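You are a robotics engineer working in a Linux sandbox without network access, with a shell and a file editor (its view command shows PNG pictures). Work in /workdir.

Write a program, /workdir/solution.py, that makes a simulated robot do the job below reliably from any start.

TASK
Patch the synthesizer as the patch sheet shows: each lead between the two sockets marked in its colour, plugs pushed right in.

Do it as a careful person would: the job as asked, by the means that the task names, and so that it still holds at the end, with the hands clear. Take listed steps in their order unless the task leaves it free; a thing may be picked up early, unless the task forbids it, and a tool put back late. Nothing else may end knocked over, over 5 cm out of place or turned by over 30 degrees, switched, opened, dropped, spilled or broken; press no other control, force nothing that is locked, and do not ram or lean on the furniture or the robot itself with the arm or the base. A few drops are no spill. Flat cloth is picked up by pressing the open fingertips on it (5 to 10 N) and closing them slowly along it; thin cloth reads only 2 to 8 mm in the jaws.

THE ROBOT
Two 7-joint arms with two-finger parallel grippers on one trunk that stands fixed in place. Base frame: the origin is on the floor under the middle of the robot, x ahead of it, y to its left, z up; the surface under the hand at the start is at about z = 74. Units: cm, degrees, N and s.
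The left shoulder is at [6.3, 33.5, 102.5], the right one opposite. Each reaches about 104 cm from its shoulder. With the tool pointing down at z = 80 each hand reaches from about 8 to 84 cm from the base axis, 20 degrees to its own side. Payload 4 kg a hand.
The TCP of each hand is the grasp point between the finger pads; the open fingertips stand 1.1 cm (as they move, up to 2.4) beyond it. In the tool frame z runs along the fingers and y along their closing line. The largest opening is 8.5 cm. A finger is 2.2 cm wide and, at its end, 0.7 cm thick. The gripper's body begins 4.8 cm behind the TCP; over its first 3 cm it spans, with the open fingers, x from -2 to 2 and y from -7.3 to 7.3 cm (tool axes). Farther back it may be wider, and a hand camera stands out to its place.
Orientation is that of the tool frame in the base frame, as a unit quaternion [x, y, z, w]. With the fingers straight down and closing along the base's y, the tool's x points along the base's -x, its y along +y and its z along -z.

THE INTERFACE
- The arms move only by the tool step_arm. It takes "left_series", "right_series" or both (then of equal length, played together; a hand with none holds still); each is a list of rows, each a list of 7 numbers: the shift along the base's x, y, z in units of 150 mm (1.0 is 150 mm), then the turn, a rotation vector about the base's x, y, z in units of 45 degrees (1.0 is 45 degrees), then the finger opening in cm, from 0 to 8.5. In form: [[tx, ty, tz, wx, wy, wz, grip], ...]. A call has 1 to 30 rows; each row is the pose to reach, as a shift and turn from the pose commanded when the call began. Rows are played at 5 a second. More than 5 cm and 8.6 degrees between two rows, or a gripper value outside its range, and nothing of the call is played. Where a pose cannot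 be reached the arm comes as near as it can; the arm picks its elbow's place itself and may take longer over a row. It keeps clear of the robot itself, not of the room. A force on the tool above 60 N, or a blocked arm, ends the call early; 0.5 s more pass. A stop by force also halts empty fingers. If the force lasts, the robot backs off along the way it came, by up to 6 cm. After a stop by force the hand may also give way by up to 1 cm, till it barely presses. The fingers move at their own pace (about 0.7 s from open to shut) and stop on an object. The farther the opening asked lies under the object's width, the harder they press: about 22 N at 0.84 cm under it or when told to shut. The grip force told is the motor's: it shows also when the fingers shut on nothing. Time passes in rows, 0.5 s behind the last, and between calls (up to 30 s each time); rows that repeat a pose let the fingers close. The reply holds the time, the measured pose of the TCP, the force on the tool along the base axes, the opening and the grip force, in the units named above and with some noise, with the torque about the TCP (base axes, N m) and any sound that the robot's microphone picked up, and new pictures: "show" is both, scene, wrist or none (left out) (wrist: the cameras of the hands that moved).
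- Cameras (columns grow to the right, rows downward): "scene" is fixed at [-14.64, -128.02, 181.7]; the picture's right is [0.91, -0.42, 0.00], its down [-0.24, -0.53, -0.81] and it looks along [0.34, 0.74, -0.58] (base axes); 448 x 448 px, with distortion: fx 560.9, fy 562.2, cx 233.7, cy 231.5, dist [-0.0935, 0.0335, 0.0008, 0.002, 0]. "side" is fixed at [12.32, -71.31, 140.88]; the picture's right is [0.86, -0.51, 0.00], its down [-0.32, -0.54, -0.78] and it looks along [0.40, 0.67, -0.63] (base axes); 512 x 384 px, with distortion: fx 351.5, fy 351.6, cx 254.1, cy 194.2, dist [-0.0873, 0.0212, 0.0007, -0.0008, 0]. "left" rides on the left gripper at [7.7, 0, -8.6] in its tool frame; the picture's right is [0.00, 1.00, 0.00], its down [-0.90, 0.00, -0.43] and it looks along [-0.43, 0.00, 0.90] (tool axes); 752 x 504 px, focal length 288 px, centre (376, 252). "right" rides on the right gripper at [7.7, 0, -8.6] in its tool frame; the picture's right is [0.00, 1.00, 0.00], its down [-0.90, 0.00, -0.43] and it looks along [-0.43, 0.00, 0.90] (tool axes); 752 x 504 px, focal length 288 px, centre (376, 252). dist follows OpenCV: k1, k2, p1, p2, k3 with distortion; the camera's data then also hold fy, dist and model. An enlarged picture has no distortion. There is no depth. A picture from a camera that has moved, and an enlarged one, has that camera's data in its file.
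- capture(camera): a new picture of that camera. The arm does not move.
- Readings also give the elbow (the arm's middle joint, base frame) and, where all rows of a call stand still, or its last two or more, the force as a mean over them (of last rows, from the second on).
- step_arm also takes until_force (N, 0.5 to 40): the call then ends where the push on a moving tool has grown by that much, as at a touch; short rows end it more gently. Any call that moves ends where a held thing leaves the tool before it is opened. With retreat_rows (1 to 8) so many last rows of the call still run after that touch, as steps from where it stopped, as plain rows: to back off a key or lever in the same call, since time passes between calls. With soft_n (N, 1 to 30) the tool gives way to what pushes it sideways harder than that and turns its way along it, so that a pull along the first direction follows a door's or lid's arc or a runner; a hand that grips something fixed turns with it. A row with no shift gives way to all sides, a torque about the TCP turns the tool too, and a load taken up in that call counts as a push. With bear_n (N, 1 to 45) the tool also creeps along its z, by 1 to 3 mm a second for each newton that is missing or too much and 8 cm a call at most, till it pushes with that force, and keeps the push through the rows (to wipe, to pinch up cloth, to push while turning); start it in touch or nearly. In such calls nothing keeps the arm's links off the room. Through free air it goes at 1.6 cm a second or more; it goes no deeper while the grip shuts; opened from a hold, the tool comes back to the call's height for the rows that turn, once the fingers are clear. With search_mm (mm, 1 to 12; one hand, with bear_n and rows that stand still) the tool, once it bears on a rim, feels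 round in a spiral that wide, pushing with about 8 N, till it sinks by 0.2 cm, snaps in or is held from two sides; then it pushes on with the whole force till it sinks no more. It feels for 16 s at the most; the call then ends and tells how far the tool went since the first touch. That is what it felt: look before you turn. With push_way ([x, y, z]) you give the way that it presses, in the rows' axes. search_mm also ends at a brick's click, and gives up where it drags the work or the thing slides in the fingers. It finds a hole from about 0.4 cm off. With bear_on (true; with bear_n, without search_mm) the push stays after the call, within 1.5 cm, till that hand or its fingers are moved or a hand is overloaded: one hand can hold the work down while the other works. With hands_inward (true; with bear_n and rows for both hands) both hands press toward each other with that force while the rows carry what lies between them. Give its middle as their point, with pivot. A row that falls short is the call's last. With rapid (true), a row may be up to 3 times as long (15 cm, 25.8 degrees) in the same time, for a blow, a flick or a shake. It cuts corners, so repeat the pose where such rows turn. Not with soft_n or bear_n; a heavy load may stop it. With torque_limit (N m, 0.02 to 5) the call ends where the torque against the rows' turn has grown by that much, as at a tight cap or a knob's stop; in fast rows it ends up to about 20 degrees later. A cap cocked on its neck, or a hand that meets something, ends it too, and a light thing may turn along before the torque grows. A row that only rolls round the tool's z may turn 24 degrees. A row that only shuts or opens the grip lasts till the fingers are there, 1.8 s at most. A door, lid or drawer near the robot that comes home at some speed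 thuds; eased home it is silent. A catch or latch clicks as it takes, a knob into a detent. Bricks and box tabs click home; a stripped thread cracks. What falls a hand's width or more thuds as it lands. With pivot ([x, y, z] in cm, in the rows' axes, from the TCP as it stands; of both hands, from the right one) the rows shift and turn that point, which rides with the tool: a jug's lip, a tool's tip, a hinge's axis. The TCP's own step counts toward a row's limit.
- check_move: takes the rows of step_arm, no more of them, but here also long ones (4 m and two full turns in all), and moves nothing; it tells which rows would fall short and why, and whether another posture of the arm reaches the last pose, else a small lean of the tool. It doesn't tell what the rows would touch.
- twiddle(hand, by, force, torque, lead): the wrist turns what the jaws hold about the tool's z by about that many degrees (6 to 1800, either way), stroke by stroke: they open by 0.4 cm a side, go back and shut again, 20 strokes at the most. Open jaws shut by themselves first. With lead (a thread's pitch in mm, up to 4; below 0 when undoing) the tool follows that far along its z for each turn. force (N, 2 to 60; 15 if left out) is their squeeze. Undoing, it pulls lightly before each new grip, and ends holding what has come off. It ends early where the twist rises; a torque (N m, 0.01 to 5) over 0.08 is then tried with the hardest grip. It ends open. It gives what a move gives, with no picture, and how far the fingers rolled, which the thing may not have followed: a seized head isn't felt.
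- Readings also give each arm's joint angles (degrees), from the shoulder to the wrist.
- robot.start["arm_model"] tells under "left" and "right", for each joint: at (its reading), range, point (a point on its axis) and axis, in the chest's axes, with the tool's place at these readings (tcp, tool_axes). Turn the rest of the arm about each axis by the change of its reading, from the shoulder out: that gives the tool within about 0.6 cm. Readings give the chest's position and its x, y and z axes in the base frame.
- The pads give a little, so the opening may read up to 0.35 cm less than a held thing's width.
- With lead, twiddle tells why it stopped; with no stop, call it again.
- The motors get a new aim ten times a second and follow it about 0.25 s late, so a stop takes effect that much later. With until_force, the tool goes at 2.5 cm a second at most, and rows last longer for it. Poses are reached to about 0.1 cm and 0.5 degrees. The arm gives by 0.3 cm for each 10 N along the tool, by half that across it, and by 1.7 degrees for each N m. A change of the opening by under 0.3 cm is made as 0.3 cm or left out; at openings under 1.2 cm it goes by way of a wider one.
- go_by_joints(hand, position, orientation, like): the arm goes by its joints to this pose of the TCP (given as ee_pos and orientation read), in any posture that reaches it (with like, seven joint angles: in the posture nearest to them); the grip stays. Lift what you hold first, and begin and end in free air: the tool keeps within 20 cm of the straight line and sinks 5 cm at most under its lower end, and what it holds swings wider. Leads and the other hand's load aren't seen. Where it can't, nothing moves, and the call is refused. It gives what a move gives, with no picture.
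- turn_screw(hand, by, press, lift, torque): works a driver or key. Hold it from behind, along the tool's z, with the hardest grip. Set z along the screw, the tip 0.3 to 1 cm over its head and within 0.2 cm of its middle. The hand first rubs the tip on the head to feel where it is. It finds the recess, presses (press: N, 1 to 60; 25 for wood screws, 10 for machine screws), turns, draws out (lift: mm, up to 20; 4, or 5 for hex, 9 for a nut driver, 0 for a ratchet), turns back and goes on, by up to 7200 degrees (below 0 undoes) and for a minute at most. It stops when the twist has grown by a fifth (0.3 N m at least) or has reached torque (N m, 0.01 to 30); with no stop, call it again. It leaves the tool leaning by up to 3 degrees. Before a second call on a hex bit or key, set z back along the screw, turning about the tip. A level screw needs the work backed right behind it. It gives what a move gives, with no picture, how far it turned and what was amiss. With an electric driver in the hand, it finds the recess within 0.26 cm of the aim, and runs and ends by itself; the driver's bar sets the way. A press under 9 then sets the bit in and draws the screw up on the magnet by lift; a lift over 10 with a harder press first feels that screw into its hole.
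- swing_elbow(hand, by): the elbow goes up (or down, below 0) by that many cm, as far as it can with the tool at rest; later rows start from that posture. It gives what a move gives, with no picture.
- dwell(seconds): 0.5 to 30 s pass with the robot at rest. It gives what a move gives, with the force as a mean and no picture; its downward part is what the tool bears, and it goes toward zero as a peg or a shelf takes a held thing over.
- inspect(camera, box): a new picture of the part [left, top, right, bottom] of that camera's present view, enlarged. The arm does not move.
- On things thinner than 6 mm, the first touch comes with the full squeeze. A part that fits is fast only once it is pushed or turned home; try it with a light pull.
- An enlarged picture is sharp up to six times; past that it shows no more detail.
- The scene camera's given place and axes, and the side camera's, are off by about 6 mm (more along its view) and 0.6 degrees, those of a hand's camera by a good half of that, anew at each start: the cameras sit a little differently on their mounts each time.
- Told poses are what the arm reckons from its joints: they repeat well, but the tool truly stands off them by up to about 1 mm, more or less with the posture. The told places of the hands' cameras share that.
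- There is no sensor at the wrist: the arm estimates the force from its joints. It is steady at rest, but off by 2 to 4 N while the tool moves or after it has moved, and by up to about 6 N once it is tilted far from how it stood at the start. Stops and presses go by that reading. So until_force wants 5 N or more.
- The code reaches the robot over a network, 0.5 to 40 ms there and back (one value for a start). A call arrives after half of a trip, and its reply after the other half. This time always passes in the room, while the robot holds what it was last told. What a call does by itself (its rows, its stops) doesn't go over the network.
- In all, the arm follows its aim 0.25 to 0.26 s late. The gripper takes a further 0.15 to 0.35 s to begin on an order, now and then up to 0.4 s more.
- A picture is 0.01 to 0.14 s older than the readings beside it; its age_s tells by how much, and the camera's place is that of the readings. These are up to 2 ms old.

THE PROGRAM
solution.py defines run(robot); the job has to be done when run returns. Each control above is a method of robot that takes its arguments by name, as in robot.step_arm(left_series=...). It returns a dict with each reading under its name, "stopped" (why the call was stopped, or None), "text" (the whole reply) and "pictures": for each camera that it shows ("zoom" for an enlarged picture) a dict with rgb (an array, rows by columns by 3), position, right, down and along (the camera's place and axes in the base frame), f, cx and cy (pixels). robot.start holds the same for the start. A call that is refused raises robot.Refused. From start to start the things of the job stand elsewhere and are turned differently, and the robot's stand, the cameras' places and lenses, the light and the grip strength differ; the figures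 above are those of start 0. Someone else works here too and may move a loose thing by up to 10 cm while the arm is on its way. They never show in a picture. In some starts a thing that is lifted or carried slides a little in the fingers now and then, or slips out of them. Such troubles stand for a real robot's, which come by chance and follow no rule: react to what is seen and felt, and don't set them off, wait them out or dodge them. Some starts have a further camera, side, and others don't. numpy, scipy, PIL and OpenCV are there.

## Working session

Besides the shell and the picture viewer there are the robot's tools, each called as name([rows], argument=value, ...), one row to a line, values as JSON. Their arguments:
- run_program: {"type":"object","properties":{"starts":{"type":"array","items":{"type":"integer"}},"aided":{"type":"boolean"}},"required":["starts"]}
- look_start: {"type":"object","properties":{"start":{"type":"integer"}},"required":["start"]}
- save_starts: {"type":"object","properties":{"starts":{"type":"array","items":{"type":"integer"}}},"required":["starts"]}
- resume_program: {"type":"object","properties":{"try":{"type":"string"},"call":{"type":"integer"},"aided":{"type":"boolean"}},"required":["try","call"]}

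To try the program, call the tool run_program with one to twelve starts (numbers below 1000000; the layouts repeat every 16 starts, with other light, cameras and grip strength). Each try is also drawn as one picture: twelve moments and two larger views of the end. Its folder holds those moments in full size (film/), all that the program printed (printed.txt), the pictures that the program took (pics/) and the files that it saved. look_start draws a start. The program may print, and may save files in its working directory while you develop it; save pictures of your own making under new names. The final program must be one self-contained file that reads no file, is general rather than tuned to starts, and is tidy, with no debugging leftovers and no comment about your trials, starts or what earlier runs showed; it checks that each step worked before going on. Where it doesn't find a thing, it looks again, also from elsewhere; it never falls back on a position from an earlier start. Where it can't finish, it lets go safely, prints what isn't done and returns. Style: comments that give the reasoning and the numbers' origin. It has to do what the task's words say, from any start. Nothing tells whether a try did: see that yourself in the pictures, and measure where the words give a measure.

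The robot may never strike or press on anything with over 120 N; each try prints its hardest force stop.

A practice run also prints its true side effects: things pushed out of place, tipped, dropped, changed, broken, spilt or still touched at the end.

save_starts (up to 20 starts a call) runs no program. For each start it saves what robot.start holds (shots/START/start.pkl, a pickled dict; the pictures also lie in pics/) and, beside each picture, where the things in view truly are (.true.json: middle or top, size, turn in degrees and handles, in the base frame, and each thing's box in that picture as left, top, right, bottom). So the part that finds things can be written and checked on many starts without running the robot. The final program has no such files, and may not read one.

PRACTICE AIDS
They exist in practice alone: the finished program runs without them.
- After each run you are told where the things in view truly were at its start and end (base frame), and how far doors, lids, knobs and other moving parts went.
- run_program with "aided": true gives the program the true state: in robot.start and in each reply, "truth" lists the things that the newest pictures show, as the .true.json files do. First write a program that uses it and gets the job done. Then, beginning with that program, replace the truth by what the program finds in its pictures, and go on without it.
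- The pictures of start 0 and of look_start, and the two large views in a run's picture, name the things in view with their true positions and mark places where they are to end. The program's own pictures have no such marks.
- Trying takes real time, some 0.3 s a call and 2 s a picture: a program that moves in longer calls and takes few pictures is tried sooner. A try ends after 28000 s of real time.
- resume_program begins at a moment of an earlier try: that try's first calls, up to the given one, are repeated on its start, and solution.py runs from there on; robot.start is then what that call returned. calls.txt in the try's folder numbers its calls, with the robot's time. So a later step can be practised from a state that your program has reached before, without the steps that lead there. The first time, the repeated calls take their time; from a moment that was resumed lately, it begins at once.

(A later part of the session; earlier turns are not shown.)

```bash
cd /workdir/dev; cat p0_head.py p5_hand.py; cat e9.py | head -30; cat final.py build.sh stand.py
```

```text
"""Patch the synthesizer as its patch sheet shows.

The hand cameras find the panel, read the sheet and are calibrated on the
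panel's sockets. Then each lead goes through the same steps:

    pick              the right hand takes a lying plug by its pin
    hand_over_first   the left hand takes that plug by its barrel
    catch             the right hand takes the other plug, which hangs below
    plug_first        the left hand pushes its plug in until it snaps
    hand_over_second  the left hand takes the other plug from the right
    plug_second       and pushes that in too

So no plug is let go before it is in its socket. Each step checks its own
result by sight, by the fingers' opening, by force or by sound. The next step
follows from what the hands hold and what is plugged in, so the same loop also
recovers from a slip. At the end every plug is looked at again.

Lengths are in cm, angles in degrees and forces in N, in the base frame.
"""

# ---------------------------------------------------------------------------
# The hands
# ---------------------------------------------------------------------------
class Rig:
    """The robot with its newest readings."""

    def __init__(self, robot):
        self.robot = robot
        self.readings = robot.start
        self.sounds = ""        # what the microphone picked up in the last move

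    def call(self, control, **arguments):
        try:
            reply = getattr(self.robot, control)(**arguments)
        except self.robot.Refused as refusal:
            raise Trouble(f"{control} was refused: {refusal}") from refusal
        if "left_ee_pos" in reply:
            self.readings = reply
            self.sounds += " ".join(line for line in reply["text"].splitlines() if "heard" in line)
        return reply

    def heard(self, sound):
        return sound in self.sounds

    def play(self, rows, **options):
        series = {f"{hand.name}_series": np.array(own, float).tolist()
                  for hand, own in rows.items()}
        reply = self.call("step_arm", **series, **options)
        for hand in rows:
            hand.last_yaw = hand.yaw
        return reply

    def move(self, goals, pace=3.0, touch=None, spare=0.0):
        """Take one hand or both straight to their poses, at `pace` cm a row at
        most. With `touch` (N) a contact may end the move; then False is returned.
        A hand that falls short gets one more try, and must then be within
        `spare` cm and three times as many degrees."""
        self.sounds = ""
        for _ in range(2):
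            outcome = self.glide(goals, pace, touch)
            if outcome != "short":
                return outcome == "there"
        for hand, goal in goals.items():
            if (abs(hand.pose() - goal) > spare * np.array([1, 1, 1, 3, 3])).any():
                raise Trouble("a hand fell short of its pose")
        return True

    def glide(self, goals, pace, touch):
        """One try of a move, which ends "there", "touched" or "short"."""
        ways = {hand: (hand.pose(), goal - hand.pose()) for hand, goal in goals.items()}
        # Rows may be 8.6 degrees apart. The ends are eased to keep a hanging
        # plug from swinging, which makes the middle 1.5 times as fast.
        count = 1 + int(1.5 * max(max(np.linalg.norm(way[:3]) / pace, np.linalg.norm(way[3:]) / 7.5)
                                  for _, way in ways.values()))
        share = np.arange(1, count + 1) / count
        options = {"until_force": touch} if touch else {}
        # 22 rows turn by less than half a turn, so the rotation vectors do not flip.
        for part in np.array_split(share ** 2 * (3 - 2 * share), -(-count // 22)):
            reply = self.play({hand: hand.rows_to(start + np.outer(part, way))
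                               for hand, (start, way) in ways.items()}, **options)
            if reply["stopped"]:
                if touch and "force" in reply["stopped"]:
                    return "touched"
                raise Trouble(f"a move was stopped: {reply['stopped']}")
            for hand, (start, way) in ways.items():
                if hand.slipped:
                    raise Trouble("the plug has slipped out of the fingers")
                if np.linalg.norm(way[:3]) > 7 or np.linalg.norm(way[3:]) > 20:
                    hand.mind_elbow()
            for hand, (start, way) in ways.items():
                gap = hand.pose() - start - part[-1] * way
                # Under a push the arm gives by some 0.4 cm for each 10 N.
                if np.linalg.norm(gap[:3]) > 1.0 + (touch or 0) / 20 or abs(gap[3:]).max() > 4:
                    LOG('  short', hand.name, (start + way).round(1), gap.round(1))
                    return "short"
        return "there"


def finger_drop(lean):
    """How far the shut fingertips' lower corner lies below the TCP."""
    return FINGERTIP * np.cos(np.radians(lean)) + 1.1 * np.sin(np.radians(abs(lean)))


class Hand:
    """One hand with its camera. The closing line always stays level, so a pose
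    is a position, a yaw and a lean. The yaw is counted on through full turns,
    because the wrist has a stop."""

    def __init__(self, rig, name):
        self.rig, self.name = rig, name
        self.mount = np.zeros(6)
        self.held = None        # the plug in its fingers, in the tool frame
        self.strained = False   # whether that plug may have turned, as under a push
        self.grip = min(8.5, self.reading("gripper_width"))
        self.shoulder = np.array([6.3, 33.5 if name == "left" else -33.5, 102.5])
        last_joint = self.reading("joint angles")[6]
        self.last_yaw = (bearing(self.position - self.shoulder) + 180
                         + (-last_joint if name == "left" else last_joint))

    def reading(self, what):
        return self.rig.readings[f"{self.name}_{what}"]

    @property
    def position(self):
        return np.array(self.reading("ee_pos"), float)

    @property
    def axes(self):
        return Rotation.from_quat(self.reading("orientation")).as_matrix()

    @property
    def yaw(self):
        return wrap(bearing(self.axes[:, 1]) - 90, self.last_yaw - 180)

    @property
    def lean(self):
        return float(np.degrees(np.arctan2(self.axes[:, 2] @ heading(self.yaw), -self.axes[2, 2])))

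    @property
    def opening(self):
        return self.reading("gripper_width")

    @property
    def slipped(self):
        """The pin, the thinnest part that is held, reads 0.6 cm."""
        return self.held is not None and self.opening < 0.4

    @property
    def force(self):
        return float(np.linalg.norm(self.reading("ft_force")))

    @property
    def plug(self):
        return self.held.out_of(self.position, self.axes)

    @property
    def lowest(self):
        """The height of the fingertips, or of the held plug's tip if that is lower."""
        fingers = self.position[2] - finger_drop(self.lean)
        return fingers if self.held is None else min(fingers, self.plug.tip[2])

    def hold(self, plug, gripped_at):
        """The pads have centred the plug and laid it flat between them."""
        seen = plug.into(self.position, self.axes)
        axis = unit(seen.axis * (1, 0, 1))
        self.held = Plug(seen.at(gripped_at) * (1, 0, 1) + gripped_at * axis, axis)
        self.strained = False

    def within_reach(self, pose):
        """The pose, drawn toward or away from the shoulder as far as the elbow needs."""
        arm = pose[:3] - HAND_LENGTH * attitude(*pose[3:])[:, 2] - self.shoulder
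        length = np.linalg.norm(arm)
        return pose + np.append(arm * (np.clip(length, *WRIST_REACH) / length - 1), (0, 0))

    def reaches(self, pose):
        return np.allclose(self.within_reach(pose), pose)

    def leaning(self, position, yaw, lean):
        """The pose at a place, with as much more or less lean as the elbow needs."""
        poses = [self.pose(position, yaw, lean + more) for more in (0, 15, -15, 30, -30, 45, -45)]
        return next(filter(self.reaches, poses), self.within_reach(poses[0]))

    def wound(self, yaw, position):
        """`yaw` counted so that the wrist can take it at `position`. Its stop
        lies where the camera stands between the hand and the shoulder."""
        return wrap(yaw, bearing(np.asarray(position) - self.shoulder))

    def eased(self, yaw, position):
        """`yaw`, kept 45 degrees off the wrist's stop. Near that stop the arm
        helps out with its shoulder, which only works well while the hand is low."""
        stop = bearing(np.asarray(position) - self.shoulder)
        return float(np.clip(yaw, stop + 45, stop + 315))

    def pose(self, position=None, yaw=None, lean=None):
        """Five numbers; what is left out stays as it is."""
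        return np.array([*(self.position if position is None else position),
                         self.yaw if yaw is None else yaw, self.lean if lean is None else lean])

    def rows_to(self, poses):
        here, axes = self.position, self.axes
        turns = [Rotation.from_matrix(attitude(*pose[3:]) @ axes.T) for pose in poses]
        return [[*(pose[:3] - here) / 15, *rotation.as_rotvec(degrees=True) / 45, self.grip]
                for pose, rotation in zip(poses, turns)]

    def move(self, position=None, yaw=None, lean=None, **options):
        return self.rig.move({self: self.pose(position, yaw, lean)}, **options)

    def go(self, pose, **options):
        return self.rig.move({self: pose}, **options)

    def travel(self, position, yaw, lean=0.0):
        """A move in free air, as near to the place as the arm reaches. Long turns
        are made upright, because a hand that leans away from the shoulder runs
        into the stop of joint 6."""
        yaw = self.wound(yaw, position)
        poses = [self.pose(position, yaw, lean)]
        if abs(yaw - self.yaw) > 100:
            poses = [self.pose(lean=0), self.pose(position, yaw, 0)] + poses
        for pose in poses:
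            pose = self.within_reach(pose)
            if abs(pose - self.pose()).max() > 0.5:
                self.go(pose, spare=4)

    def shift(self, by, **options):
        return self.move(self.position + by, **options)

    def set_grip(self, opening):
        """Five resting rows cover the gripper's delay and its travel."""
        self.grip = opening
        self.rest(5)
        return self.opening

    def shuts_on(self, radius):
        """Shut the fingers; whether they stopped at this part's width. The pads
        give by up to 0.1 cm, and a cable is only 0.2 cm thinner than a pin."""
        return abs(self.set_grip(0) - 2 * radius) < (0.15 if radius == PIN_RADIUS else 0.2)

    def let_go(self):
        """Opening to 2.5 cm frees a barrel without touching its neighbours."""
        self.held = None
        self.set_grip(2.5)

    def rest(self, count, **options):
        return self.rig.play({self: [[0, 0, 0, 0, 0, 0, self.grip]] * count}, **options)

    def mind_elbow(self):
        """Over many moves the elbow drifts sideways, until a joint meets its stop.
        Right above the line from shoulder to wrist it is far from all stops.
        While the wrist is nearly straight a swing would flip it, so it waits."""
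        wrist = self.position - HAND_LENGTH * self.axes[:, 2]
        sideways = unit(np.cross(UP, wrist - self.shoulder))
        drift = abs((self.reading("elbow") - self.shoulder) @ sideways)
        if drift > 6 and abs(self.reading("joint angles")[5]) > 30:
            self.rig.call("swing_elbow", hand=self.name, by=20)

    def unwind(self):
        """While the upper arm stands upright, joints 1 and 3 can wind up against
        each other by half a turn, and then they soon meet their stops. They turn
        back if the elbow goes round the upright on its outer side and is raised
        where joint 2 keeps its sign: near the shoulder for minus, far for plus."""
        if abs(self.reading("joint angles")[2]) > 80:
            self.travel(self.shoulder + (36, 0, 10), 180)
            self.rig.call("swing_elbow", hand=self.name, by=-3)
            self.move(self.shoulder + (22 if self.reading("joint angles")[1] < 0 else 50, 0, 10))
            self.rig.call("swing_elbow", hand=self.name, by=20)

    def aim(self, point, yaw, lean, distance):
        """Look at a point from a distance. It comes to lie 12 degrees off the
        tool's axis, in the part of the picture that the fingers leave free."""
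        slope = np.radians(lean + 12)
        camera = point + distance * (np.cos(slope) * UP - np.sin(slope) * heading(yaw))
        self.travel(camera - attitude(yaw, lean) @ CAMERA_PLACE, yaw, lean)
        return self.look()

    def look(self):
        return View(self.rig.call("capture", camera=self.name)["pictures"][self.name], self.mount)

    def look_closely(self, point, radius):
        """An enlarged picture of `radius` cm round a point."""
        camera = self.position + self.axes @ CAMERA_PLACE
        # The camera's axes and lens in the tool frame, from the task.
        right, down, along = ((point - camera) @ self.axes) @ np.array(
            [[0, -0.9, -0.43], [1, 0, 0], [0, -0.43, 0.9]])
        along = max(along, 1.0)
        half = np.clip(288 * radius / along, 42, 250)
        u = np.clip(376 + 288 * right / along, 1.3 * half, 752 - 1.3 * half)
        v = np.clip(252 + 288 * down / along, half, 504 - half)
        box = [int(u - 1.3 * half), int(v - half), int(u + 1.3 * half), int(v + half)]
        return View(self.rig.call("inspect", camera=self.name, box=box)["pictures"]["zoom"],
                    self.mount)

def sub(f,a,b):
    s=open(f).read(); assert s.count(a)==1,(f,a,s.count(a)); open(f,'w').write(s.replace(a,b))
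sub('p1_geom.py','''# A plug, along its axis from the tip: steel pin, coloured barrel, tapered tail.
PIN_END, BARREL_END, PLUG_END = 3.0, 6.2, 7.4''','''# A plug, along its axis from the tip: a steel pin, then the coloured barrel and tail.
PIN_END, PLUG_END = 3.0, 7.4''')
f='p6_task.py'
sub(f,'''            self.panel = find_panel(view, z, Panel([x - 2, y + 8, z], 0), 32, np.arange(-60, 61, 4), {})
''','''            below = Panel([x - 2, y + 8, z], 0)
            self.panel = find_panel(view, z, below, 32, np.arange(-60, 61, 4), {})
''')
sub(f,'''            self.left.travel(place, max(self.panel.yaw, bearing(place - self.left.shoulder) + 10), lean)
''','''            stop = bearing(place - self.left.shoulder)      # of the wrist
            self.left.travel(place, max(self.panel.yaw, stop + 10), lean)
''')
sub(f,'''        lean = next((lean for lean in range(15, 45, 5) if left.reaches(left.pose(place, yaw, lean))), 45)
''','''        leans = [lean for lean in range(15, 45, 5) if left.reaches(left.pose(place, yaw, lean))]
        lean = min(leans, default=45)
''')
sub(f,'''            return np.append((plug.at(GRIP_ON_PIN) - pads) / 0.7, plug.axis @ right.axes[:, 1] / 0.05)
''','''            slid = plug.at(GRIP_ON_PIN) - pads
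            return np.append(slid / 0.7, plug.axis @ right.axes[:, 1] / 0.05)
''')
sub(f,'''                left.go(low + np.append(step * heading(low[3] + way), (twist, 0)), pace=0.5, touch=8)
            if (left.shift(-5 * left.axes[:, 2], touch=8)
                    and left.go(left.within_reach(left.pose([*left.position[:2], height])), touch=8)):
                return
''','''                aside = np.append(step * heading(low[3] + way), (twist, 0))
                left.go(low + aside, pace=0.5, touch=8)
            if left.shift(-5 * left.axes[:, 2], touch=8):
                if left.go(left.within_reach(left.pose([*left.position[:2], height])), touch=8):
import re,ast
s=''.join(open(f).read() for f in 'p0_head.py p1_geom.py p2_panel.py p3_plug.py p4_sheet.py p5_hand.py p6_task.py'.split())
s=''.join(l for l in s.splitlines(True) if not re.match(r'\s*(LOG|TRUTH|SNAP|RECORD)\(',l))
s=re.sub(r'\n{4,}','\n\n\n',s)
s=re.sub(r'(?<!\n)\n\n(# -{20,}\n# (?!Sizes).*\n# -{20,})',r'\n\n\n\1',s)
assert not re.search(r'LOG|TRUTH|SNAP|RECORD',s)
t=ast.parse(s)
names=[n.id for n in ast.walk(t) if isinstance(n,ast.Name) and isinstance(n.ctx,ast.Load)]+[n.attr for n in ast.walk(t) if isinstance(n,ast.Attribute) and isinstance(n.ctx,ast.Load)]
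for n in ast.walk(t):
    if isinstance(n,(ast.FunctionDef,ast.ClassDef)) and n.name not in names and n.name not in('run','__init__'): print('unused',n.name)
    if isinstance(n,ast.Name) and isinstance(n.ctx,ast.Store) and n.id not in names and n.id!='_': print('unused name',n.id)
    if isinstance(n,ast.Attribute) and isinstance(n.ctx,ast.Store) and n.attr not in names: print('unused attr',n.attr)
    if isinstance(n,ast.alias) and (n.asname or n.name) not in names: print('unused import',n.name)
    if isinstance(n,ast.FunctionDef):
        loads={x.id for x in ast.walk(n) if isinstance(x,ast.Name) and isinstance(x.ctx,ast.Load)}
        for x in ast.walk(n):
            if isinstance(x,ast.Name) and isinstance(x.ctx,ast.Store) and x.id not in loads and x.id!='_': print('unused local',n.name,x.id)
        for a in n.args.args:
            if a.arg not in loads and a.arg!='self': print('unused arg',n.name,a.arg)
for i,l in enumerate(s.splitlines(),1):
    if len(l)>100: print('long',i,len(l),l.strip()[:60])
open('../solution.py','w').write(s); print(len(s.splitlines()),'lines')
cd /workdir/dev; cat p1_geom.py p2_panel.py p3_plug.py p4_sheet.py p5_hand.py hooks.py p6_task.py $1 > ../solution.py; python3 -m py_compile ../solution.py
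import sys
from ut import *
G=code()
for pre in sys.argv[1:]:
  for run in sorted(glob.glob('/workdir/runs/%s*'%pre)):
    out=[]
    for f in sorted(glob.glob(run+'/pics/*_left.png'),key=lambda x:int(os.path.basename(x).split('_')[0])):
        p=loadpic(f)
        if p['along'][0]<0.4: continue
        r=G['read_sheet'](G['View'](p),74,45)
        if r: s=r[0]; out.append((int(os.path.basename(f).split('_')[0]),s.from_corner(-20.5,7)[:2],G['bearing'](s.back),r[1]))
    a=out[0]; print(run[-7:],len(out),'readings; moved %.1f cm, turned %.0f'%(np.linalg.norm(out[-1][1]-a[1]),out[-1][2]-a[2]),{k[0]:sorted(v) for k,v in a[3].items()}=={'r':[(0,0),(4,1)],'y':[(1,0),(2,1)],'g':[(2,0),(3,1)],'b':[(3,0),(5,1)],'p':[(4,0),(5,0)]})
```

```bash
cd /workdir/dev; sed -n 270,640p p6_task.py
```

```text
        right, sheet = self.right, self.sheet
        found = self.scan(colour, near.middle() + (-6, -4, 0), 150)
        if not found:
            raise Trouble("the trapped lead was not seen again")
        plug, level = max(found, key=lambda entry: entry[0].tip @ sheet.right)
        plug = self.grasp(colour, plug, level, GRIP_ON_BARREL)
        # Round the left hand, then on until the cable must be out. The last leg
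        # points a little backward, so that the pull passes close to the stop.
        path = [sheet.from_corner(*place, 4.3) for place in ((12, -10), (20, 1.5), (35, 3.5))]
        try:
            right.shift(1.8 * UP)
            reach = (plug.tip - sheet.corner) @ sheet.back / (plug.axis @ sheet.back)
            if (plug.at(reach) - sheet.corner) @ sheet.right > -1:
                # This strand passes beside the stand. The other is held 4.5 cm
                # from the corner at most, and its slack makes room for the left hand.
                room = np.clip(CABLE_LENGTH + PLUG_END - reach - 6.5, 10, 17)
                path[0] = sheet.from_corner(room, -5, 4.3)
                right.move(path[0], touch=8)
            else:
                right.move(lean=25)
            self.stop_stand()
            for point in path:
                self.haul(point)
        finally:
            # The cable stretches by 0.35 cm for each newton and would fling the plug.
            back = unit((sheet.corner - right.position) * (1, 1, 0))
            right.shift(0.35 * right.force * back, pace=1)
            right.move([*right.position[:2], self.table + 0.4 + finger_drop(right.lean)], touch=6)
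            right.let_go()
            self.left_at[colour] = (right.position[:2] + sheet.corner[:2]) / 2
            right.shift(26 * UP)
        self.left.shift(0.8 * sheet.right)
        self.withdraw()
        self.park_right()
        self.sight_sheet()
        if colour in self.trapped:
            raise Trouble("the cable still runs under the sheet")

    def stop_stand(self):
        """Set the shut left fingers beside the board's edge, 2 cm above the cable.
        They hook a little behind it, or their taper would wedge it off."""
        left = self.left
        place = self.sheet.from_corner(2.1, 3.0, 4.5)
        yaw = bearing(self.sheet.back) + 8
        leans = [lean for lean in range(15, 45, 5) if left.reaches(left.pose(place, yaw, lean))]
        lean = min(leans, default=45)
        along = attitude(yaw, lean)[:, 2]
        left.grip = 0
        left.travel(place + 20 * UP - 10 * along, yaw, lean)
        if not (left.move(place - 7 * along, touch=10) and left.move(place, pace=0.6, touch=10)):
            raise Trouble("the fingers did not get beside the sheet")

    def haul(self, goal):
        """Pull the right hand to a point. A wedged cable creeps out under a steady
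        20 N, and each cm adds some 4 N. Short steps set that pull, because after
        a stop by force the left hand would give way too."""
        right = self.right
        yaw = min(right.yaw, bearing(goal - right.shoulder) + 372)     # short of the wrist's stop
        end = right.within_reach(right.pose(goal, yaw, 8))
        for _ in range(40):
            way = end - right.pose()
            length = np.linalg.norm(way[:3])
            if length < 1:
                return
            if right.force > 22:
                self.rig.call("dwell", seconds=5)
            else:
                step = np.clip((25 - right.force) / 8, 0.7, min(length, 2))
                right.go(right.pose() + way * step / length, pace=0.3, touch=35)
            LOG('  haul', right.position, right.force, self.left.position)
        raise Trouble("the cable does not come out from under the sheet")

    def lift(self, hand):
        """Straight up until the free plug hangs clear of all that stands below.
        A lead that snags stops the move and is given slack again, so that the
        pulls do not add up. Later tries pull harder, or to other sides with less
        than the 12 N that would slide the synthesizer."""
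        start = hand.position
        height = self.table + HANGING + (14 if self.panel.outside(start) < 5 else 6)
        if start[2] > height - 2:
            return
        x, y, pull = self.choice((0, 0, 9), (0, 0, 18), (-12, -8, 9), (10, 0, 9), (-6, 12, 9))
        top = np.array([np.clip(start[0], 40, 48) + x, start[1] + y, height])
        pose = hand.leaning(top, hand.eased(hand.yaw, top), -10 if hand is self.left else 0)
        if not hand.go(pose, touch=pull, spare=2):
            way = start - hand.position
            hand.shift(way * 10 / max(np.linalg.norm(way), 14))
            raise Trouble("the lead is caught on something")

    # ----- From hand to hand -------------------------------------------------
    def barrel_grip(self, plug):
        """The left hand's pose on the barrel of the plug in the right hand."""
        yaw = self.left.wound(self.right.yaw, plug.tip)
        tilt = np.degrees(np.arctan2(-plug.axis @ heading(yaw), -plug.axis[2]))
        # The two tools must stay 67 degrees apart, or the left camera meets the right hand.
        slant = min(SLANT, tilt + self.right.lean - 67)
        if slant < -4 or tilt > 100:
            raise Trouble("the plug has turned too far in the fingers")
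        lean = slant - tilt
        return self.left.pose(plug.at(GRIP_ON_BARREL) - PAD * attitude(yaw, lean)[:, 2], yaw, lean)

    def sight_given(self, colour):
        """The plug in the right hand as the left camera sees it. Two views from
        either side fix its distance and slope, which one view leaves open."""
        left, right = self.left, self.right
        guess = right.plug
        pads = guess.at(GRIP_ON_PIN)
        lean = np.clip(SLANT - angle_between(guess.axis, -UP) + self.choice(0, -20, -10), -60, -22)
        axes = attitude(right.yaw, lean)
        left.grip = 4.0
        views = []
        for side in (-5, 5):
            left.travel(guess.at(GRIP_ON_BARREL) + axes @ (0, side, -10), right.yaw, lean)
            views.append(left.look_closely(guess.middle(), 5))

        def pinched(plug):
            """The pin may have slid between the pads, but it still lies flat on them."""
            slid = plug.at(GRIP_ON_PIN) - pads
            return np.append(slid / 0.7, plug.axis @ right.axes[:, 1] / 0.05)

        best = (None, 0.0)
        for sag in (0, 20, -20, 45, 70):
            if best[1] < 0.75:
                start = guess.turned(pads, turn(right.axes[:, 1], sag))
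                best = max(best, fit_plug(views, colour, start, pinched, gates=WIDE_GATES),
                           key=lambda fit: fit[1])
        if best[1] < 0.45:
            raise Trouble("the plug was not seen in the right hand")
        LOG('  handing', best[0].tip - guess.tip, angle_between(best[0].axis, guess.axis), best[1])
        return best[0]

    def take_over(self, colour):
        left, right = self.left, self.right
        plug = self.sight_given(colour)
        right.hold(plug, GRIP_ON_PIN)
        grip = self.barrel_grip(plug)
        back = np.append(-attitude(*grip[3:])[:, 2], (0, 0))
        left.go(grip + 8 * back)
        left.go(grip + 3 * back)
        if not (left.go(grip, pace=0.6, touch=8) and left.shuts_on(BARREL_RADIUS)):
            left.set_grip(4.0)
            left.go(grip + 9 * back)
            raise Trouble("the left fingers missed the barrel")
        left.hold(plug, GRIP_ON_BARREL)
        right.let_go()
        right.shift(-7 * right.axes[:, 2])

    def hand_over_first(self, colour):
        right = self.right
        self.lift(right)
        # A tug on the cable turns the plug down in the fingers. More lean makes up for it.
        sag = np.degrees(np.arctan2(-right.held.axis[2], right.held.axis[0]))
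        right.travel(self.station(), GIVING[0], np.clip(25 + sag, GIVING[1], 85))
        self.take_over(colour)

    def hand_over_second(self, colour):
        self.right.go(self.waiting_pose(self.patch[colour][0]))
        self.take_over(colour)
        self.park_right()

    def dangling_pose(self, yaw):
        """The cable leaves the left fingers in a bow of 4.5 cm, so the hand goes
        round the hanging cable when it turns."""
        place = self.station() + (-1, 5.5, 7) - 4.5 * heading(yaw)
        return self.left.within_reach(self.left.pose(place, yaw, -25))

    def sight_hanging(self, colour, yaw):
        """Turn the left hand to a yaw and find the plug that hangs below it."""
        left, right = self.left, self.right
        left.travel(self.dangling_pose(yaw)[:3], yaw, -25)
        # Kinks shorten the cable, so later tries look higher.
        middle = (left.plug.at(PLUG_END) + 4.5 * heading(yaw)
                  + (BARREL_MIDDLE - HANGING + self.choice(1, 7, 4)) * UP)
        before = middle - 13 * heading(GIVING[0])
        if right.lean < 60:     # the wrist stays high until the hand is nearly there
            right.move(before + 10 * UP, lean=60)
        views = []
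        for side in (-4, 4):
            right.move(before + (side, 0, 0), lean=90)
            views.append(right.look_closely(middle, 11))
        plug, score = find_hanging(views, colour, middle, 11)
        if score < 0.5 or plug.tip[2] < self.table + 9.5:
            raise Trouble("the free plug was not seen hanging")
        LOG('  hanging', plug.middle() - middle, round(angle_between(plug.axis, -UP)), round(bearing(plug.axis)), score); TRUTH(colour, plug)
        return plug

    def catch(self, colour):
        """Take the pin of the plug that hangs below the left hand, with the
        right hand lying level; its camera is then 10 cm lower."""
        left, right = self.left, self.right
        right.grip = 8.5
        right.unwind()
        right.travel(self.station() + (-3, -14, -6), *GIVING)
        self.lift(left)
        ahead, yaw = heading(GIVING[0]), DANGLING
        for _ in range(3):
            plug = self.sight_hanging(colour, yaw)
            # The hand must be square to the pin, yet its wrist cannot sink below
            # its fingers. The pads set a plug straight that leans sideways.
            lean = 90 + np.degrees(np.arctan2(plug.axis @ ahead, -plug.axis[2]))
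            sideways = abs(plug.axis @ right.axes[:, 1])
            if lean < 102 and sideways < 0.6:
                break
            # The plug turns with the left hand, which reaches here from 50 to 215.
            # It is to point past the right camera, which cannot fit it end on.
            turns = wrap(yaw + bearing(-ahead) + np.array([-40, 40]) - bearing(plug.axis), -48)
            turned = np.clip(turns[np.argmin(abs(turns - DANGLING))], 50, 215)
            if abs(turned - yaw) < 15:
                break
            yaw = turned
        if not 15 < lean < 112 or sideways > 0.8:
            raise Trouble("the free plug hangs askew")
        right.grip = 4.0 + 2 * sideways
        self.take_pin(plug, np.clip(lean, 30, 90), PAD)
        if yaw < DANGLING - 30:
            # Turned back later, the hand would wind the cable round its plug.
            for back in ((yaw + DANGLING) / 2, DANGLING):
                left.go(self.dangling_pose(back) - (0, 0, 2, 0, 0), spare=2)
        # Both hands come to one height, which gives the cable slack.
        self.carry(self.station() * (1, 1, 0) + (0, 6, self.panel.origin[2]))

    def take_pin(self, plug, lean, pad):
        """Shut the right fingers on a pin in free air, `pad` cm beyond the TCP."""
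        right = self.right
        along = attitude(GIVING[0], lean)[:, 2]
        place = plug.at(GRIP_ON_PIN) - pad * along
        right.move(place - 5 * along, GIVING[0], lean)
        right.move(place, pace=1)
        if not right.shuts_on(PIN_RADIUS):
            right.let_go()
            right.shift(-8 * along)
            raise Trouble("the fingers missed the pin")
        right.hold(plug, GRIP_ON_PIN)

    # ----- Plugging in -------------------------------------------------------
    def carry(self, below):
        """Both hands, each with a plug, to 27 cm above a point at the panel's level."""
        self.rig.move({self.left: self.left.pose(below + 27 * UP, 180, -5),
                       self.right: self.right.pose(self.beside(below) + 23 * UP, *GIVING)})

    @staticmethod
    def beside(point):
        """15 cm leave room between the hands and slack in the cable. Nearer
        to the trunk than 29 cm the right elbow could not fold enough."""
        return np.array([max(point[0] - 4, 29), point[1] - 15, point[2]])

    def waiting_pose(self, socket):
        return self.right.pose(self.beside(self.panel.socket(socket)) + 16 * UP, *GIVING)

    def upright(self, tip, yaw):
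        """The left hand's pose that stands its plug upright with the tip at a point."""
        held = self.left.held
        lean = np.degrees(np.arctan2(held.axis[0], held.axis[2]))
        return self.left.pose(tip - attitude(yaw, lean) @ held.tip, yaw, lean)

    def way_in(self, colour, socket):
        """The left hand's yaw at a socket. The cable leaves the hand along this
        bearing and must head for its other end, or it winds round a finger.
        For the second plug it is turned toward the back, so that the loop
        falls away from the sockets that are still to come."""
        first, second = self.patch[colour]
        if socket == first:
            return self.choice(190, 170, 210)
        toward = bearing(self.panel.socket(first) - self.panel.socket(second))
        return wrap(toward, 0) - self.choice(40, 10, 60)

    def check_grip(self, colour):
        """Allow for a plug that has slid along in the left fingers."""
        left = self.left
        front = barrel_front(left.look_closely(left.plug.at(PIN_END), 4), colour, left.plug)
        LOG('  front', front); TRUTH(colour, left.plug)
        if front is not None:
            left.held.tip -= (front - PIN_END) * left.held.axis

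    def plug_first(self, colour):
        socket = self.patch[colour][0]
        self.carry(self.panel.socket(socket))
        self.follow_panel()
        self.check_grip(colour)
        above = self.upright(self.panel.socket(socket) + 3 * UP, self.way_in(colour, socket))
        if not self.rig.move({self.left: above, self.right: self.waiting_pose(socket)}, touch=10):
            raise Trouble("the way down to the socket is blocked")
        self.insert(colour, socket)

    def plug_second(self, colour):
        left = self.left
        first, socket = self.patch[colour]
        yaw = self.way_in(colour, socket)
        # As high as the cable allows, less 5 cm for its bends.
        span = np.linalg.norm(self.panel.socket(socket) - self.panel.socket(first))
        height = np.clip(np.sqrt(max(0, (CABLE_LENGTH - 5) ** 2 - span ** 2)) + 5, 13, 22)
        if not left.move(self.panel.socket(socket) + height * UP, yaw, 0, touch=9):
            raise Trouble("the cable does not reach")
        self.follow_panel()
        self.check_grip(colour)
        if not left.go(self.upright(self.panel.socket(socket) + 3 * UP, yaw), touch=10):
            raise Trouble("the way down to the socket is blocked")
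        self.insert(colour, socket)

    def sight_socket(self, socket):
        """The hole from close by. If a cable hides its ring, the other sockets serve."""
        hole = self.panel.socket(socket)
        view = self.left.look_closely(hole + 2 * UP, 5)
        pixel = find_ring(view, hole)
        TRUTH(None, self.left.plug)
        if pixel is not None:
            LOG('  ring', view.on_level(pixel, hole[2]) - hole)
            return view.on_level(pixel, hole[2])
        LOG('  ring None')
        if self.follow_panel() > 1:
            raise Trouble("the synthesizer has been moved")
        return self.panel.socket(socket)

    def feel_tip(self, spot):
        """Touch the bare panel with the pin. The camera tells the tip's direction
        well but not its distance; the touch tells that to 0.1 cm. A touch that
        is far off is repeated, as a cable's pull can stop the hand too."""
        left = self.left
        left.go(self.upright(spot + 1.2 * UP, left.yaw), pace=1, touch=8)
        for _ in range(3):
            touched = not left.shift(-2.6 * UP, pace=0.2, touch=5)
            ray = left.plug.tip - left.position - left.axes @ CAMERA_PLACE
            error = ray * (spot[2] - left.plug.tip[2]) / ray[2]
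            LOG('  touch', error, left.held.tip)
            left.shift(0.8 * UP)
            if not touched or abs(error[2]) > 1.1:
                break
            left.held.tip += error @ left.axes
            if abs(error[2]) < 0.25:
                return
        raise Trouble("the pin did not touch the panel where it should")

    def insert(self, colour, socket):
        """From 3 cm above the socket until the plug has snapped in."""
        left = self.left
        hole = self.sight_socket(socket)
        self.feel_tip(hole - 1.7 * heading(left.yaw + self.choice(0, 120, 240)))

        def depth():
            return hole[2] - left.plug.tip[2]

        left.go(self.upright(hole + 0.6 * UP, left.yaw), pace=1)
        # The pin slides in freely by a good 1 cm. Only then is it safe to push hard.
        left.shift(-2.6 * UP, pace=0.2, touch=6)
        LOG('  depth', depth())
        left.strained = True
        if depth() < 0.85:
            left.rest(3, bear_n=8, search_mm=6, push_way=[0, 0, -1])
            LOG('  searched', depth(), left.plug.tip - hole)
        if depth() < 0.85:
            raise Trouble("the pin did not find the socket")
        if not self.push_home(hole):
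            raise Trouble("the plug did not snap in")
        self.plugs[socket] = colour
        left.let_go()
        self.withdraw()

    def push(self, hole):
        """Down until the fingertips are all but on the panel. That is 0.7 cm past
        home, which the arm's give (0.3 cm for 10 N) turns into a firm push that
        cannot grow hard. Returns whether the plug was heard to snap in."""
        left = self.left
        left.move([*left.position[:2], hole[2] + finger_drop(left.lean) + 0.1], pace=0.25, touch=40)
        LOG('  pushed', hole[2] - left.plug.tip[2])
        return self.rig.heard("snap")

    def push_home(self, hole):
        """Without a snap the plug is askew or has slid in the fingers. Let go,
        it is stood upright by its socket, ready for a new grip."""
        left = self.left
        for _ in range(3):
```

```bash
cd /workdir/dev; cat p1_geom.py p4_sheet.py; cat hooks.py
```

```text
import collections
import itertools

import cv2
import numpy as np
from scipy import ndimage
from scipy.optimize import least_squares
from scipy.spatial.transform import Rotation

# ---------------------------------------------------------------------------
# Sizes (cm), measured on rectified close-ups of the things themselves
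# ---------------------------------------------------------------------------
TABLE_Z = 74.0              # from the task; only the first guess
PANEL_HEIGHT = 5.2          # the panel above the table
COLUMNS, COLUMN_PITCH, ROW_PITCH = 6, 5.3, 5.2
SOCKETS = [(c, r) for r in (0, 1) for c in range(COLUMNS)]   # row 0 is in front
RING_RADIUS = 0.94          # the dark ring printed round each socket
KNOB_ROW, KNOB_HEIGHT = 10.8, 1.8   # the knobs: behind the front row, above the panel
CASE = (-4.0, 30.5, -3.9, 15.9)     # left, right, front, back, from socket (0, 0)

# A plug, along its axis from the tip: a steel pin, then the coloured barrel and tail.
PIN_END, PLUG_END = 3.0, 7.4
PIN_RADIUS, BARREL_RADIUS, CABLE_RADIUS = 0.31, 0.7, 0.2
CABLE_LENGTH = 29.0

FINGERTIP = 2.4             # nearly shut fingertips beyond the TCP (from the task)
CAMERA_PLACE = np.array([7.7, 0.0, -8.6])   # in the tool frame (from the task)

HAND_LENGTH = 31.0          # wrist joint to TCP (from the arm model)
# Shoulder to wrist: links of 42.1 and 31.4 give 24.3 to 73.5 between the elbow's stops.
WRIST_REACH = (26.0, 71.0)

UP = np.array([0.0, 0.0, 1.0])


class Trouble(Exception):
    """A step did not work; the caller looks again and retries."""


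class Stuck(Exception):
    """Any further move could do harm, so the job ends here."""


# ---------------------------------------------------------------------------
# Geometry
# ---------------------------------------------------------------------------
def unit(v):
    v = np.asarray(v, float)
    return v / np.linalg.norm(v)


def heading(degrees):
    return np.array([np.cos(np.radians(degrees)), np.sin(np.radians(degrees)), 0.0])


def bearing(v):
    return float(np.degrees(np.arctan2(v[1], v[0])))


def wrap(degrees, lowest=-180.0):
    return (degrees - lowest) % 360.0 + lowest


def turn(axis, degrees):
    return Rotation.from_rotvec(unit(axis) * np.radians(degrees)).as_matrix()


def angle_between(a, b):
    return float(np.degrees(np.arccos(np.clip(unit(a) @ unit(b), -1, 1))))


def attitude(yaw, lean=0.0):
    """Tool axes. Upright at yaw 0 the camera is on the robot's side; a
    positive lean tips the hand over toward its camera."""
    return turn(UP, yaw) @ turn([0, 1, 0], -lean) @ np.diag([-1.0, 1.0, -1.0])


class View:
    """A picture with its pinhole camera. `mount` is the camera's seating
    error: a shift (cm) and a turn (radians) in the camera's own axes."""

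    def __init__(self, picture, mount=np.zeros(6)):
        self.picture = picture
        self.rgb = picture["rgb"]
        self.f = picture["f"]
        self.centre = np.array([picture["cx"], picture["cy"]], float)
        told = np.column_stack([picture["right"], picture["down"], picture["along"]])
        self.position = np.asarray(picture["position"], float) + told @ mount[:3]
        self.axes = told @ Rotation.from_rotvec(mount[3:]).as_matrix()

    def project(self, points):
        local = (np.asarray(points, float) - self.position) @ self.axes
        # Points behind the camera are thrown far outside the picture.
        return self.centre + self.f * local[..., :2] / np.maximum(local[..., 2:], 1e-2)

    def ray(self, pixel):
        flat = (np.asarray(pixel, float) - self.centre) / self.f
        return np.concatenate([flat, np.ones_like(flat[..., :1])], -1) @ self.axes.T

    def on_level(self, pixel, z):
        ray = self.ray(pixel)
        return self.position + ray * (z - self.position[2]) / ray[..., 2:]

    def shows(self, points, margin=0):
        pixel = self.project(points)
        size = np.array(self.rgb.shape[1::-1])
        return np.all((pixel >= margin) & (pixel <= size - 1 - margin), -1)

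    def sample(self, image, points, outside=0):
        """The values of `image` at a two-dimensional array of points."""
        pixel = np.clip(self.project(points), -1e4, 1e4).astype(np.float32)
        return cv2.remap(image, pixel[..., 0], pixel[..., 1], cv2.INTER_LINEAR,
                         borderMode=cv2.BORDER_CONSTANT, borderValue=outside)

    def grey(self):
        return self.rgb.astype(np.float32).mean(2)


def lattice(origin, across, along, xs, ys):
    """Points origin + x * across + y * along, one row for each y."""
    return origin + xs[None, :, None] * across + ys[:, None, None] * along


def disc(radius):
    size = 2 * int(round(radius)) + 1
    return cv2.getStructuringElement(cv2.MORPH_ELLIPSE, (size, size))


def peak(score):
    """Column and row of the highest value, refined by a parabola, and the value."""
    row, column = np.unravel_index(np.argmax(score), score.shape)
    place = np.array([column, row], float)
    for k, (line, i) in enumerate(((score[row], column), (score[:, column], row))):
        if 0 < i < len(line) - 1:
            bend = line[i - 1] - 2 * line[i] + line[i + 1]
            if bend < 0:
                place[k] += 0.5 * (line[i - 1] - line[i + 1]) / bend
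    return place, float(score[row, column])


# ---------------------------------------------------------------------------
# The patch sheet
# ---------------------------------------------------------------------------
# The sheet draws the panel's sockets and knobs as dots, 1.21 times life size.
# It leans at 60 degrees with its lowest dots 7.5 cm above the table.
SHEET_SCALE, SHEET_SLOPE, SHEET_LOWEST_DOTS = 1.21, 60.0, 7.5
SHEET_EDGES = (-3.6, 30.4, -6.6, 18.3)      # left, right, bottom, top, in panel cm
SHEET_WIDTH, SHEET_FOOT = 41.0, 3.5         # its foot is this far in front of the lowest dots
DOTS = np.array([(c * COLUMN_PITCH, back) for back in (0, ROW_PITCH, KNOB_ROW)
                 for c in range(COLUMNS)])


class Sheet:
    """Where the sheet stands: the dot of socket (0, 0), and the bearing it leans to."""

    def __init__(self, origin, yaw):
        self.origin = np.array(origin, float)
        self.back = heading(yaw)
        self.right = heading(yaw - 90)
        slope = np.radians(SHEET_SLOPE)
        self.uphill = np.cos(slope) * self.back + np.sin(slope) * UP
        self.corner = (self.origin + SHEET_SCALE * SHEET_EDGES[1] * self.right
                       - SHEET_FOOT * self.back - SHEET_LOWEST_DOTS * UP)

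    def from_corner(self, right, back, up=0.0):
        """A point counted from the right end of the sheet's foot."""
        return self.corner + right * self.right + back * self.back + up * UP

    def distance(self, point):
        """From a point to the sheet's foot."""
        along = np.clip((point - self.corner) @ self.right, -SHEET_WIDTH, 0)
        return np.linalg.norm(point - self.from_corner(along, 0))

    def traps(self, view, colour):
        """Whether a cable runs in under the sheet. Its lower margin has no colour."""
        strip = lattice(self.from_corner(0, 0, 0.5), self.right, self.back,
                        np.arange(-SHEET_WIDTH, 0.5, 0.1), np.arange(-0.6, 0.3, 0.1))
        return view.sample(colour_masks(view)[colour], strip).sum() > 3

    def points(self, places):
        return self.origin + SHEET_SCALE * np.asarray(places) @ np.array([self.right, self.uphill])

    def hides(self, view, point):
        """Whether the sheet covers the point's pixel, so that a blob there is print."""
        left, right, bottom, top = SHEET_EDGES
        corners = self.points([(left, bottom), (right, bottom), (right, top), (left, top)])
        normal = np.cross(self.right, self.uphill)
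        ray = point - view.position
        along = (self.origin - view.position) @ normal / (ray @ normal)
        met = view.position + along * ray - corners[0]
        return bool(along > 0 and 0 < met @ self.right < SHEET_SCALE * (right - left)
                    and 0 < met @ self.uphill < SHEET_SCALE * (top - bottom))


def find_dots(view, radius):
    """Centres of round spots of ink; lines and letters are too thin to stay."""
    weakest = cv2.GaussianBlur(view.rgb.min(2).astype(np.float32), (0, 0), 0.7)
    paper = cv2.morphologyEx(weakest, cv2.MORPH_CLOSE, disc(2 * radius))
    ink = ((weakest < 0.6 * paper) & (paper > 50)).astype(np.uint8)
    ink = cv2.morphologyEx(ink, cv2.MORPH_OPEN, disc(0.5 * radius))
    _, _, stats, centres = cv2.connectedComponentsWithStats(ink)
    area = stats[:, cv2.CC_STAT_AREA] / (np.pi * radius ** 2)
    return centres[(area > 0.3) & (area < 2.5)]


def read_sheet(view, table_z, distance):
    """The sheet and {colour: its two sockets}, or None if it is not read whole."""
    radius = 1.1 * view.f / distance
    dots = find_dots(view, radius)
    if len(dots) < len(SOCKETS):
        return None
    pitch = SHEET_SCALE * COLUMN_PITCH
    low = view.on_level(dots, table_z + SHEET_LOWEST_DOTS)

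    def nearest(pixels):
        gaps = np.linalg.norm(pixels[:, None] - dots[None], axis=2)
        return gaps.argmin(1), gaps.min(1)

    # Try each pair of dots as neighbours in the lowest row.
    best = (0, None)
    for i, j in itertools.permutations(range(len(dots)), 2):
        step = low[j] - low[i]
        if abs(np.linalg.norm(step) - pitch) < 0.7:
            for column in range(COLUMNS - 1):
                sheet = Sheet(low[i] - column * step, bearing(step) + 90)
                gaps = nearest(view.project(sheet.points(DOTS)))[1]
                score = np.clip(1 - gaps / (2 * radius), 0, 1).sum()
                best = max(best, (score, sheet), key=lambda pair: pair[0])
    if best[0] < 8:
        return None
    sheet = best[1]
    which, gaps = nearest(view.project(sheet.points(DOTS)))
    seen = gaps < 2 * radius
    mapping = cv2.findHomography(DOTS[seen], dots[which[seen]], cv2.RANSAC, 0.4 * radius)[0]
    if mapping is None:
        return None
    which, gaps = nearest(cv2.perspectiveTransform(DOTS[None], mapping)[0])
    seen = gaps < 0.5 * radius
    if not seen[:len(SOCKETS)].all() or seen[len(SOCKETS):].sum() < 4:
        return None
    patch = {}
    for socket, (u, v) in zip(SOCKETS, np.round(dots[which]).astype(int)):
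        half = max(1, int(radius / 3))
        for colour, mask in colour_masks(view).items():
            if mask[v - half:v + half + 1, u - half:u + half + 1].mean() > 0.6:
                patch.setdefault(colour, []).append(socket)
    if not patch or any(len(pair) != 2 for pair in patch.values()):
        return None
    ends = low[which[[0, COLUMNS - 1]]]
    return Sheet(ends[0], bearing(ends[1] - ends[0]) + 90), patch


# ======== development hooks (not part of the final program) ========
import time as _time, pickle as _pickle, inspect as _inspect
np.set_printoptions(precision=2, suppress=True, linewidth=200)
_log=open('log.txt','w'); _n=[0]; _truth={}; _rig=[None]
def LOG(*a):
    print(*a,file=_log,flush=True)
_call=Rig.call
def _where():
    return '>'.join(f.function for f in _inspect.stack()[2:7][::-1] if f.function not in('call','play','_logged','<module>','<listcomp>','_run_code','run','move','_run_module_as_main','_run_module_code','run_path','patch_lead','go'))
def _logged(self,control,**kw):
    _rig[0]=self
    if self.readings['time_s']>3600 and not _truth.get('cap'):
        _truth['cap']=1; raise Stuck('dev cap')
    r=_call(self,control,**kw); _n[0]+=1
    for t in r.get('truth') or []:
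        pass
    if 'truth' in r and r.get('pictures'): _truth['now']=r['truth']
    if control in('capture','inspect'):
        LOG(f'#{_n[0]} PIC {kw.get("camera")} {_where()}')
    elif 'left_ee_pos' in r:
        h=kw.get('hand') or ('left' if 'left_series' in kw else 'right')
        extra=r['text'].split('\n'); extra=[l for l in extra if not l.startswith(('left_','right_','chest','time_s')) and 'joints allow' not in l and not l.startswith('stops so far')]
        R=Rotation.from_quat(r[h+'_orientation']).as_matrix(); yw=bearing(R[:,1])-90
        LOG(f'#{_n[0]} t={r["time_s"]:.0f} {control[:5]} {h[0]} {_where()} p={np.array(r[h+"_ee_pos"])} y={wrap(yw):.0f} l={np.degrees(np.arctan2(R[:,2]@heading(yw),-R[2,2])):.0f} F={r[h+"_ft_force"]} w={r[h+"_gripper_width"]} g={r[h+"_grip_force"]} q={" ".join("%.0f"%a for a in r[h+"_joint angles"])}',' | '.join(extra).replace('the force on the tool changed by as much as was asked; the commanded pose now lies on the row\'s line, as far along as the tool got','force').replace('; the commanded pose is now the measured one',''))
    return r
Rig.call=_logged
def TRUTH(colour,plug=None):
    for t in _truth.get('now',[]):
        if t['name'].endswith((colour or '')+' plug'):
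            if plug is None: LOG('   true',t['centre'],t.get('yaw'),t.get('tilt'))
            elif np.linalg.norm(plug.at(3.7)-t['centre'])<2: LOG('   true',t['centre'],t.get('yaw'),t.get('tilt'),'err',plug.at(3.7)-t['centre'],'est tilt %.1f bearing %.0f'%(angle_between(plug.axis,-UP),bearing(plug.axis)))
def SNAP(P,half=70,cam='side'):
    rb=_rig[0].robot
    if 'scene' not in rb.start['pictures']:
        _rig[0].call('capture',camera='scene'); return
    if cam not in rb.start['pictures']: cam='scene'
    pic=rb.start['pictures'][cam]; v=View(pic); u=v.project(P); H,W=pic['rgb'].shape[:2]
    u=np.clip(u,[half*1.3,half],[W-half*1.3,H-half])
    _rig[0].call('inspect',camera=cam,box=[int(u[0]-half*1.3),int(u[1]-half),int(u[0]+half*1.3),int(u[1]+half)])
def RECORD(kind,views,colour,plug):
    ts=[t for t in _truth.get('now',[]) if t['name']==colour+' plug' and np.linalg.norm(plug.at(3.7)-t['centre'])<2]
    hand=_rig[0].readings
    _pickle.dump(dict(kind=kind,views=[dict(v.picture,position=v.position,right=v.axes[:,0],down=v.axes[:,1],along=v.axes[:,2]) for v in views],colour=colour,tip=plug.tip,axis=plug.axis,truth=ts[0] if ts else None),open('rec_%03d_%s.pkl'%(_n[0],kind),'wb'))
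```

```bash
cd /workdir/runs; ls -d 052*; ls 052_start87 052_start87/film; cd ../dev; python3 stand.py 052_start87 052_start91 052_start89; cat ut.py | head -40
```

```text
052_start81
052_start82
052_start83
052_start84
052_start85
052_start86
052_start87
052_start88
052_start89
052_start90
052_start91
052_start92
052_start87:
calls.txt
film
film.png
pics
printed.txt
solution.py

052_start87/film:
00_0s.png
01_43s.png
02_93s.png
03_149s.png
04_213s.png
05_302s.png
06_382s.png
07_536s.png
08_745s.png
09_927s.png
10_1096s.png
11_1276s.png
start87 3 readings; moved 5.3 cm, turned 14 True
start91 3 readings; moved 2.8 cm, turned 8 True
start89 3 readings; moved 0.0 cm, turned 0 True
import pickle,cv2,numpy as np,json,glob,os
np.set_printoptions(precision=2, suppress=True, linewidth=160)
def L(p): return pickle.load(open(p,'rb'))
def ray(pic,u,v):
    d=pic['along']+pic['right']*(u-pic['cx'])/pic['f']+pic['down']*(v-pic['cy'])/pic['f']; return d/np.linalg.norm(d)
def onz(pic,u,v,z):
    d=ray(pic,u,v); return pic['position']+d*(z-pic['position'][2])/d[2]
def proj(pic,P):
    d=np.asarray(P,float)-pic['position']; z=d@pic['along']
    return np.stack([pic['cx']+pic['f']*(d@pic['right'])/z,pic['cy']+pic['f']*(d@pic['down'])/z],-1)
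def tri(obs):
    A=np.zeros((3,3));b=np.zeros(3)
    for pic,u,v in obs:
        d=ray(pic,u,v);M=np.eye(3)-np.outer(d,d);A+=M;b+=M@pic['position']
    return np.linalg.solve(A,b)
def loadpic(path):
    p=json.load(open(path[:-4]+'.json'))
    for k in ('position','right','down','along'): p[k]=np.array(p[k])
    p['rgb']=cv2.imread(path)[:,:,::-1].copy(); return p
def mont(ims,cols=2,w=752,h=504,out='/workdir/tmp/v.png',labels=None):
    cs=[]
    for i,im in enumerate(ims):
        if isinstance(im,str): im=cv2.imread(im) if im.endswith('png') else L(im)['pic']['rgb'][:,:,::-1]
        c=np.zeros((h,w,3),np.uint8); s=min(h/im.shape[0],w/im.shape[1]); im=cv2.resize(im,None,fx=s,fy=s,interpolation=cv2.INTER_AREA if s<1 else cv2.INTER_LINEAR)[:h,:w]; c[:im.shape[0],:im.shape[1]]=im
        cv2.putText(c,str(labels[i] if labels else i),(4,18),0,.6,(0,255,255),2); cs.append(c)
    while len(cs)%cols: cs.append(np.zeros((h,w,3),np.uint8))
    cv2.imwrite(out,np.vstack([np.hstack(cs[i:i+cols]) for i in range(0,len(cs),cols)]))
def overlay(G,view,colour,plugs,scale=6,half=None):
    p0=plugs[0]; c=view.project(p0.at(3.9)); d=np.linalg.norm(p0.middle()-view.position); h=half or int(4.6*view.f/d)
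    us=np.arange(-h,h,2*h/420)+c[0]; vs=np.arange(-h,h,2*h/420)+c[1]; U,V=np.meshgrid(us,vs)
    im=cv2.remap(view.rgb[:,:,::-1].copy(),U.astype(np.float32),V.astype(np.float32),cv2.INTER_LINEAR)
    for q in G['edge_pixels'](view,colour,p0.middle(),3.6):
        cv2.circle(im,tuple(((q-c+h)*420/2/h).round().astype(int).tolist()),0,(255,255,255),-1)
    for p,col in zip(plugs,[(0,0,0),(255,255,0),(0,128,255)]):
        g=G['outline_gap'](view,p,np.c_[U.ravel(),V.ravel()]).reshape(U.shape)<0
        im[cv2.morphologyEx(g.astype(np.uint8),cv2.MORPH_GRADIENT,np.ones((2,2),np.uint8))>0]=col
        cv2.circle(im,tuple(((view.project(p.at(.32))-c+h)*420/2/h).round().astype(int).tolist()),int(.32*view.f/np.linalg.norm(p.tip-view.position)*210/h),col,1)
    return im
def runpics(prefix):
    run=sorted(glob.glob('/workdir/runs/%s*'%prefix))[-1]
```

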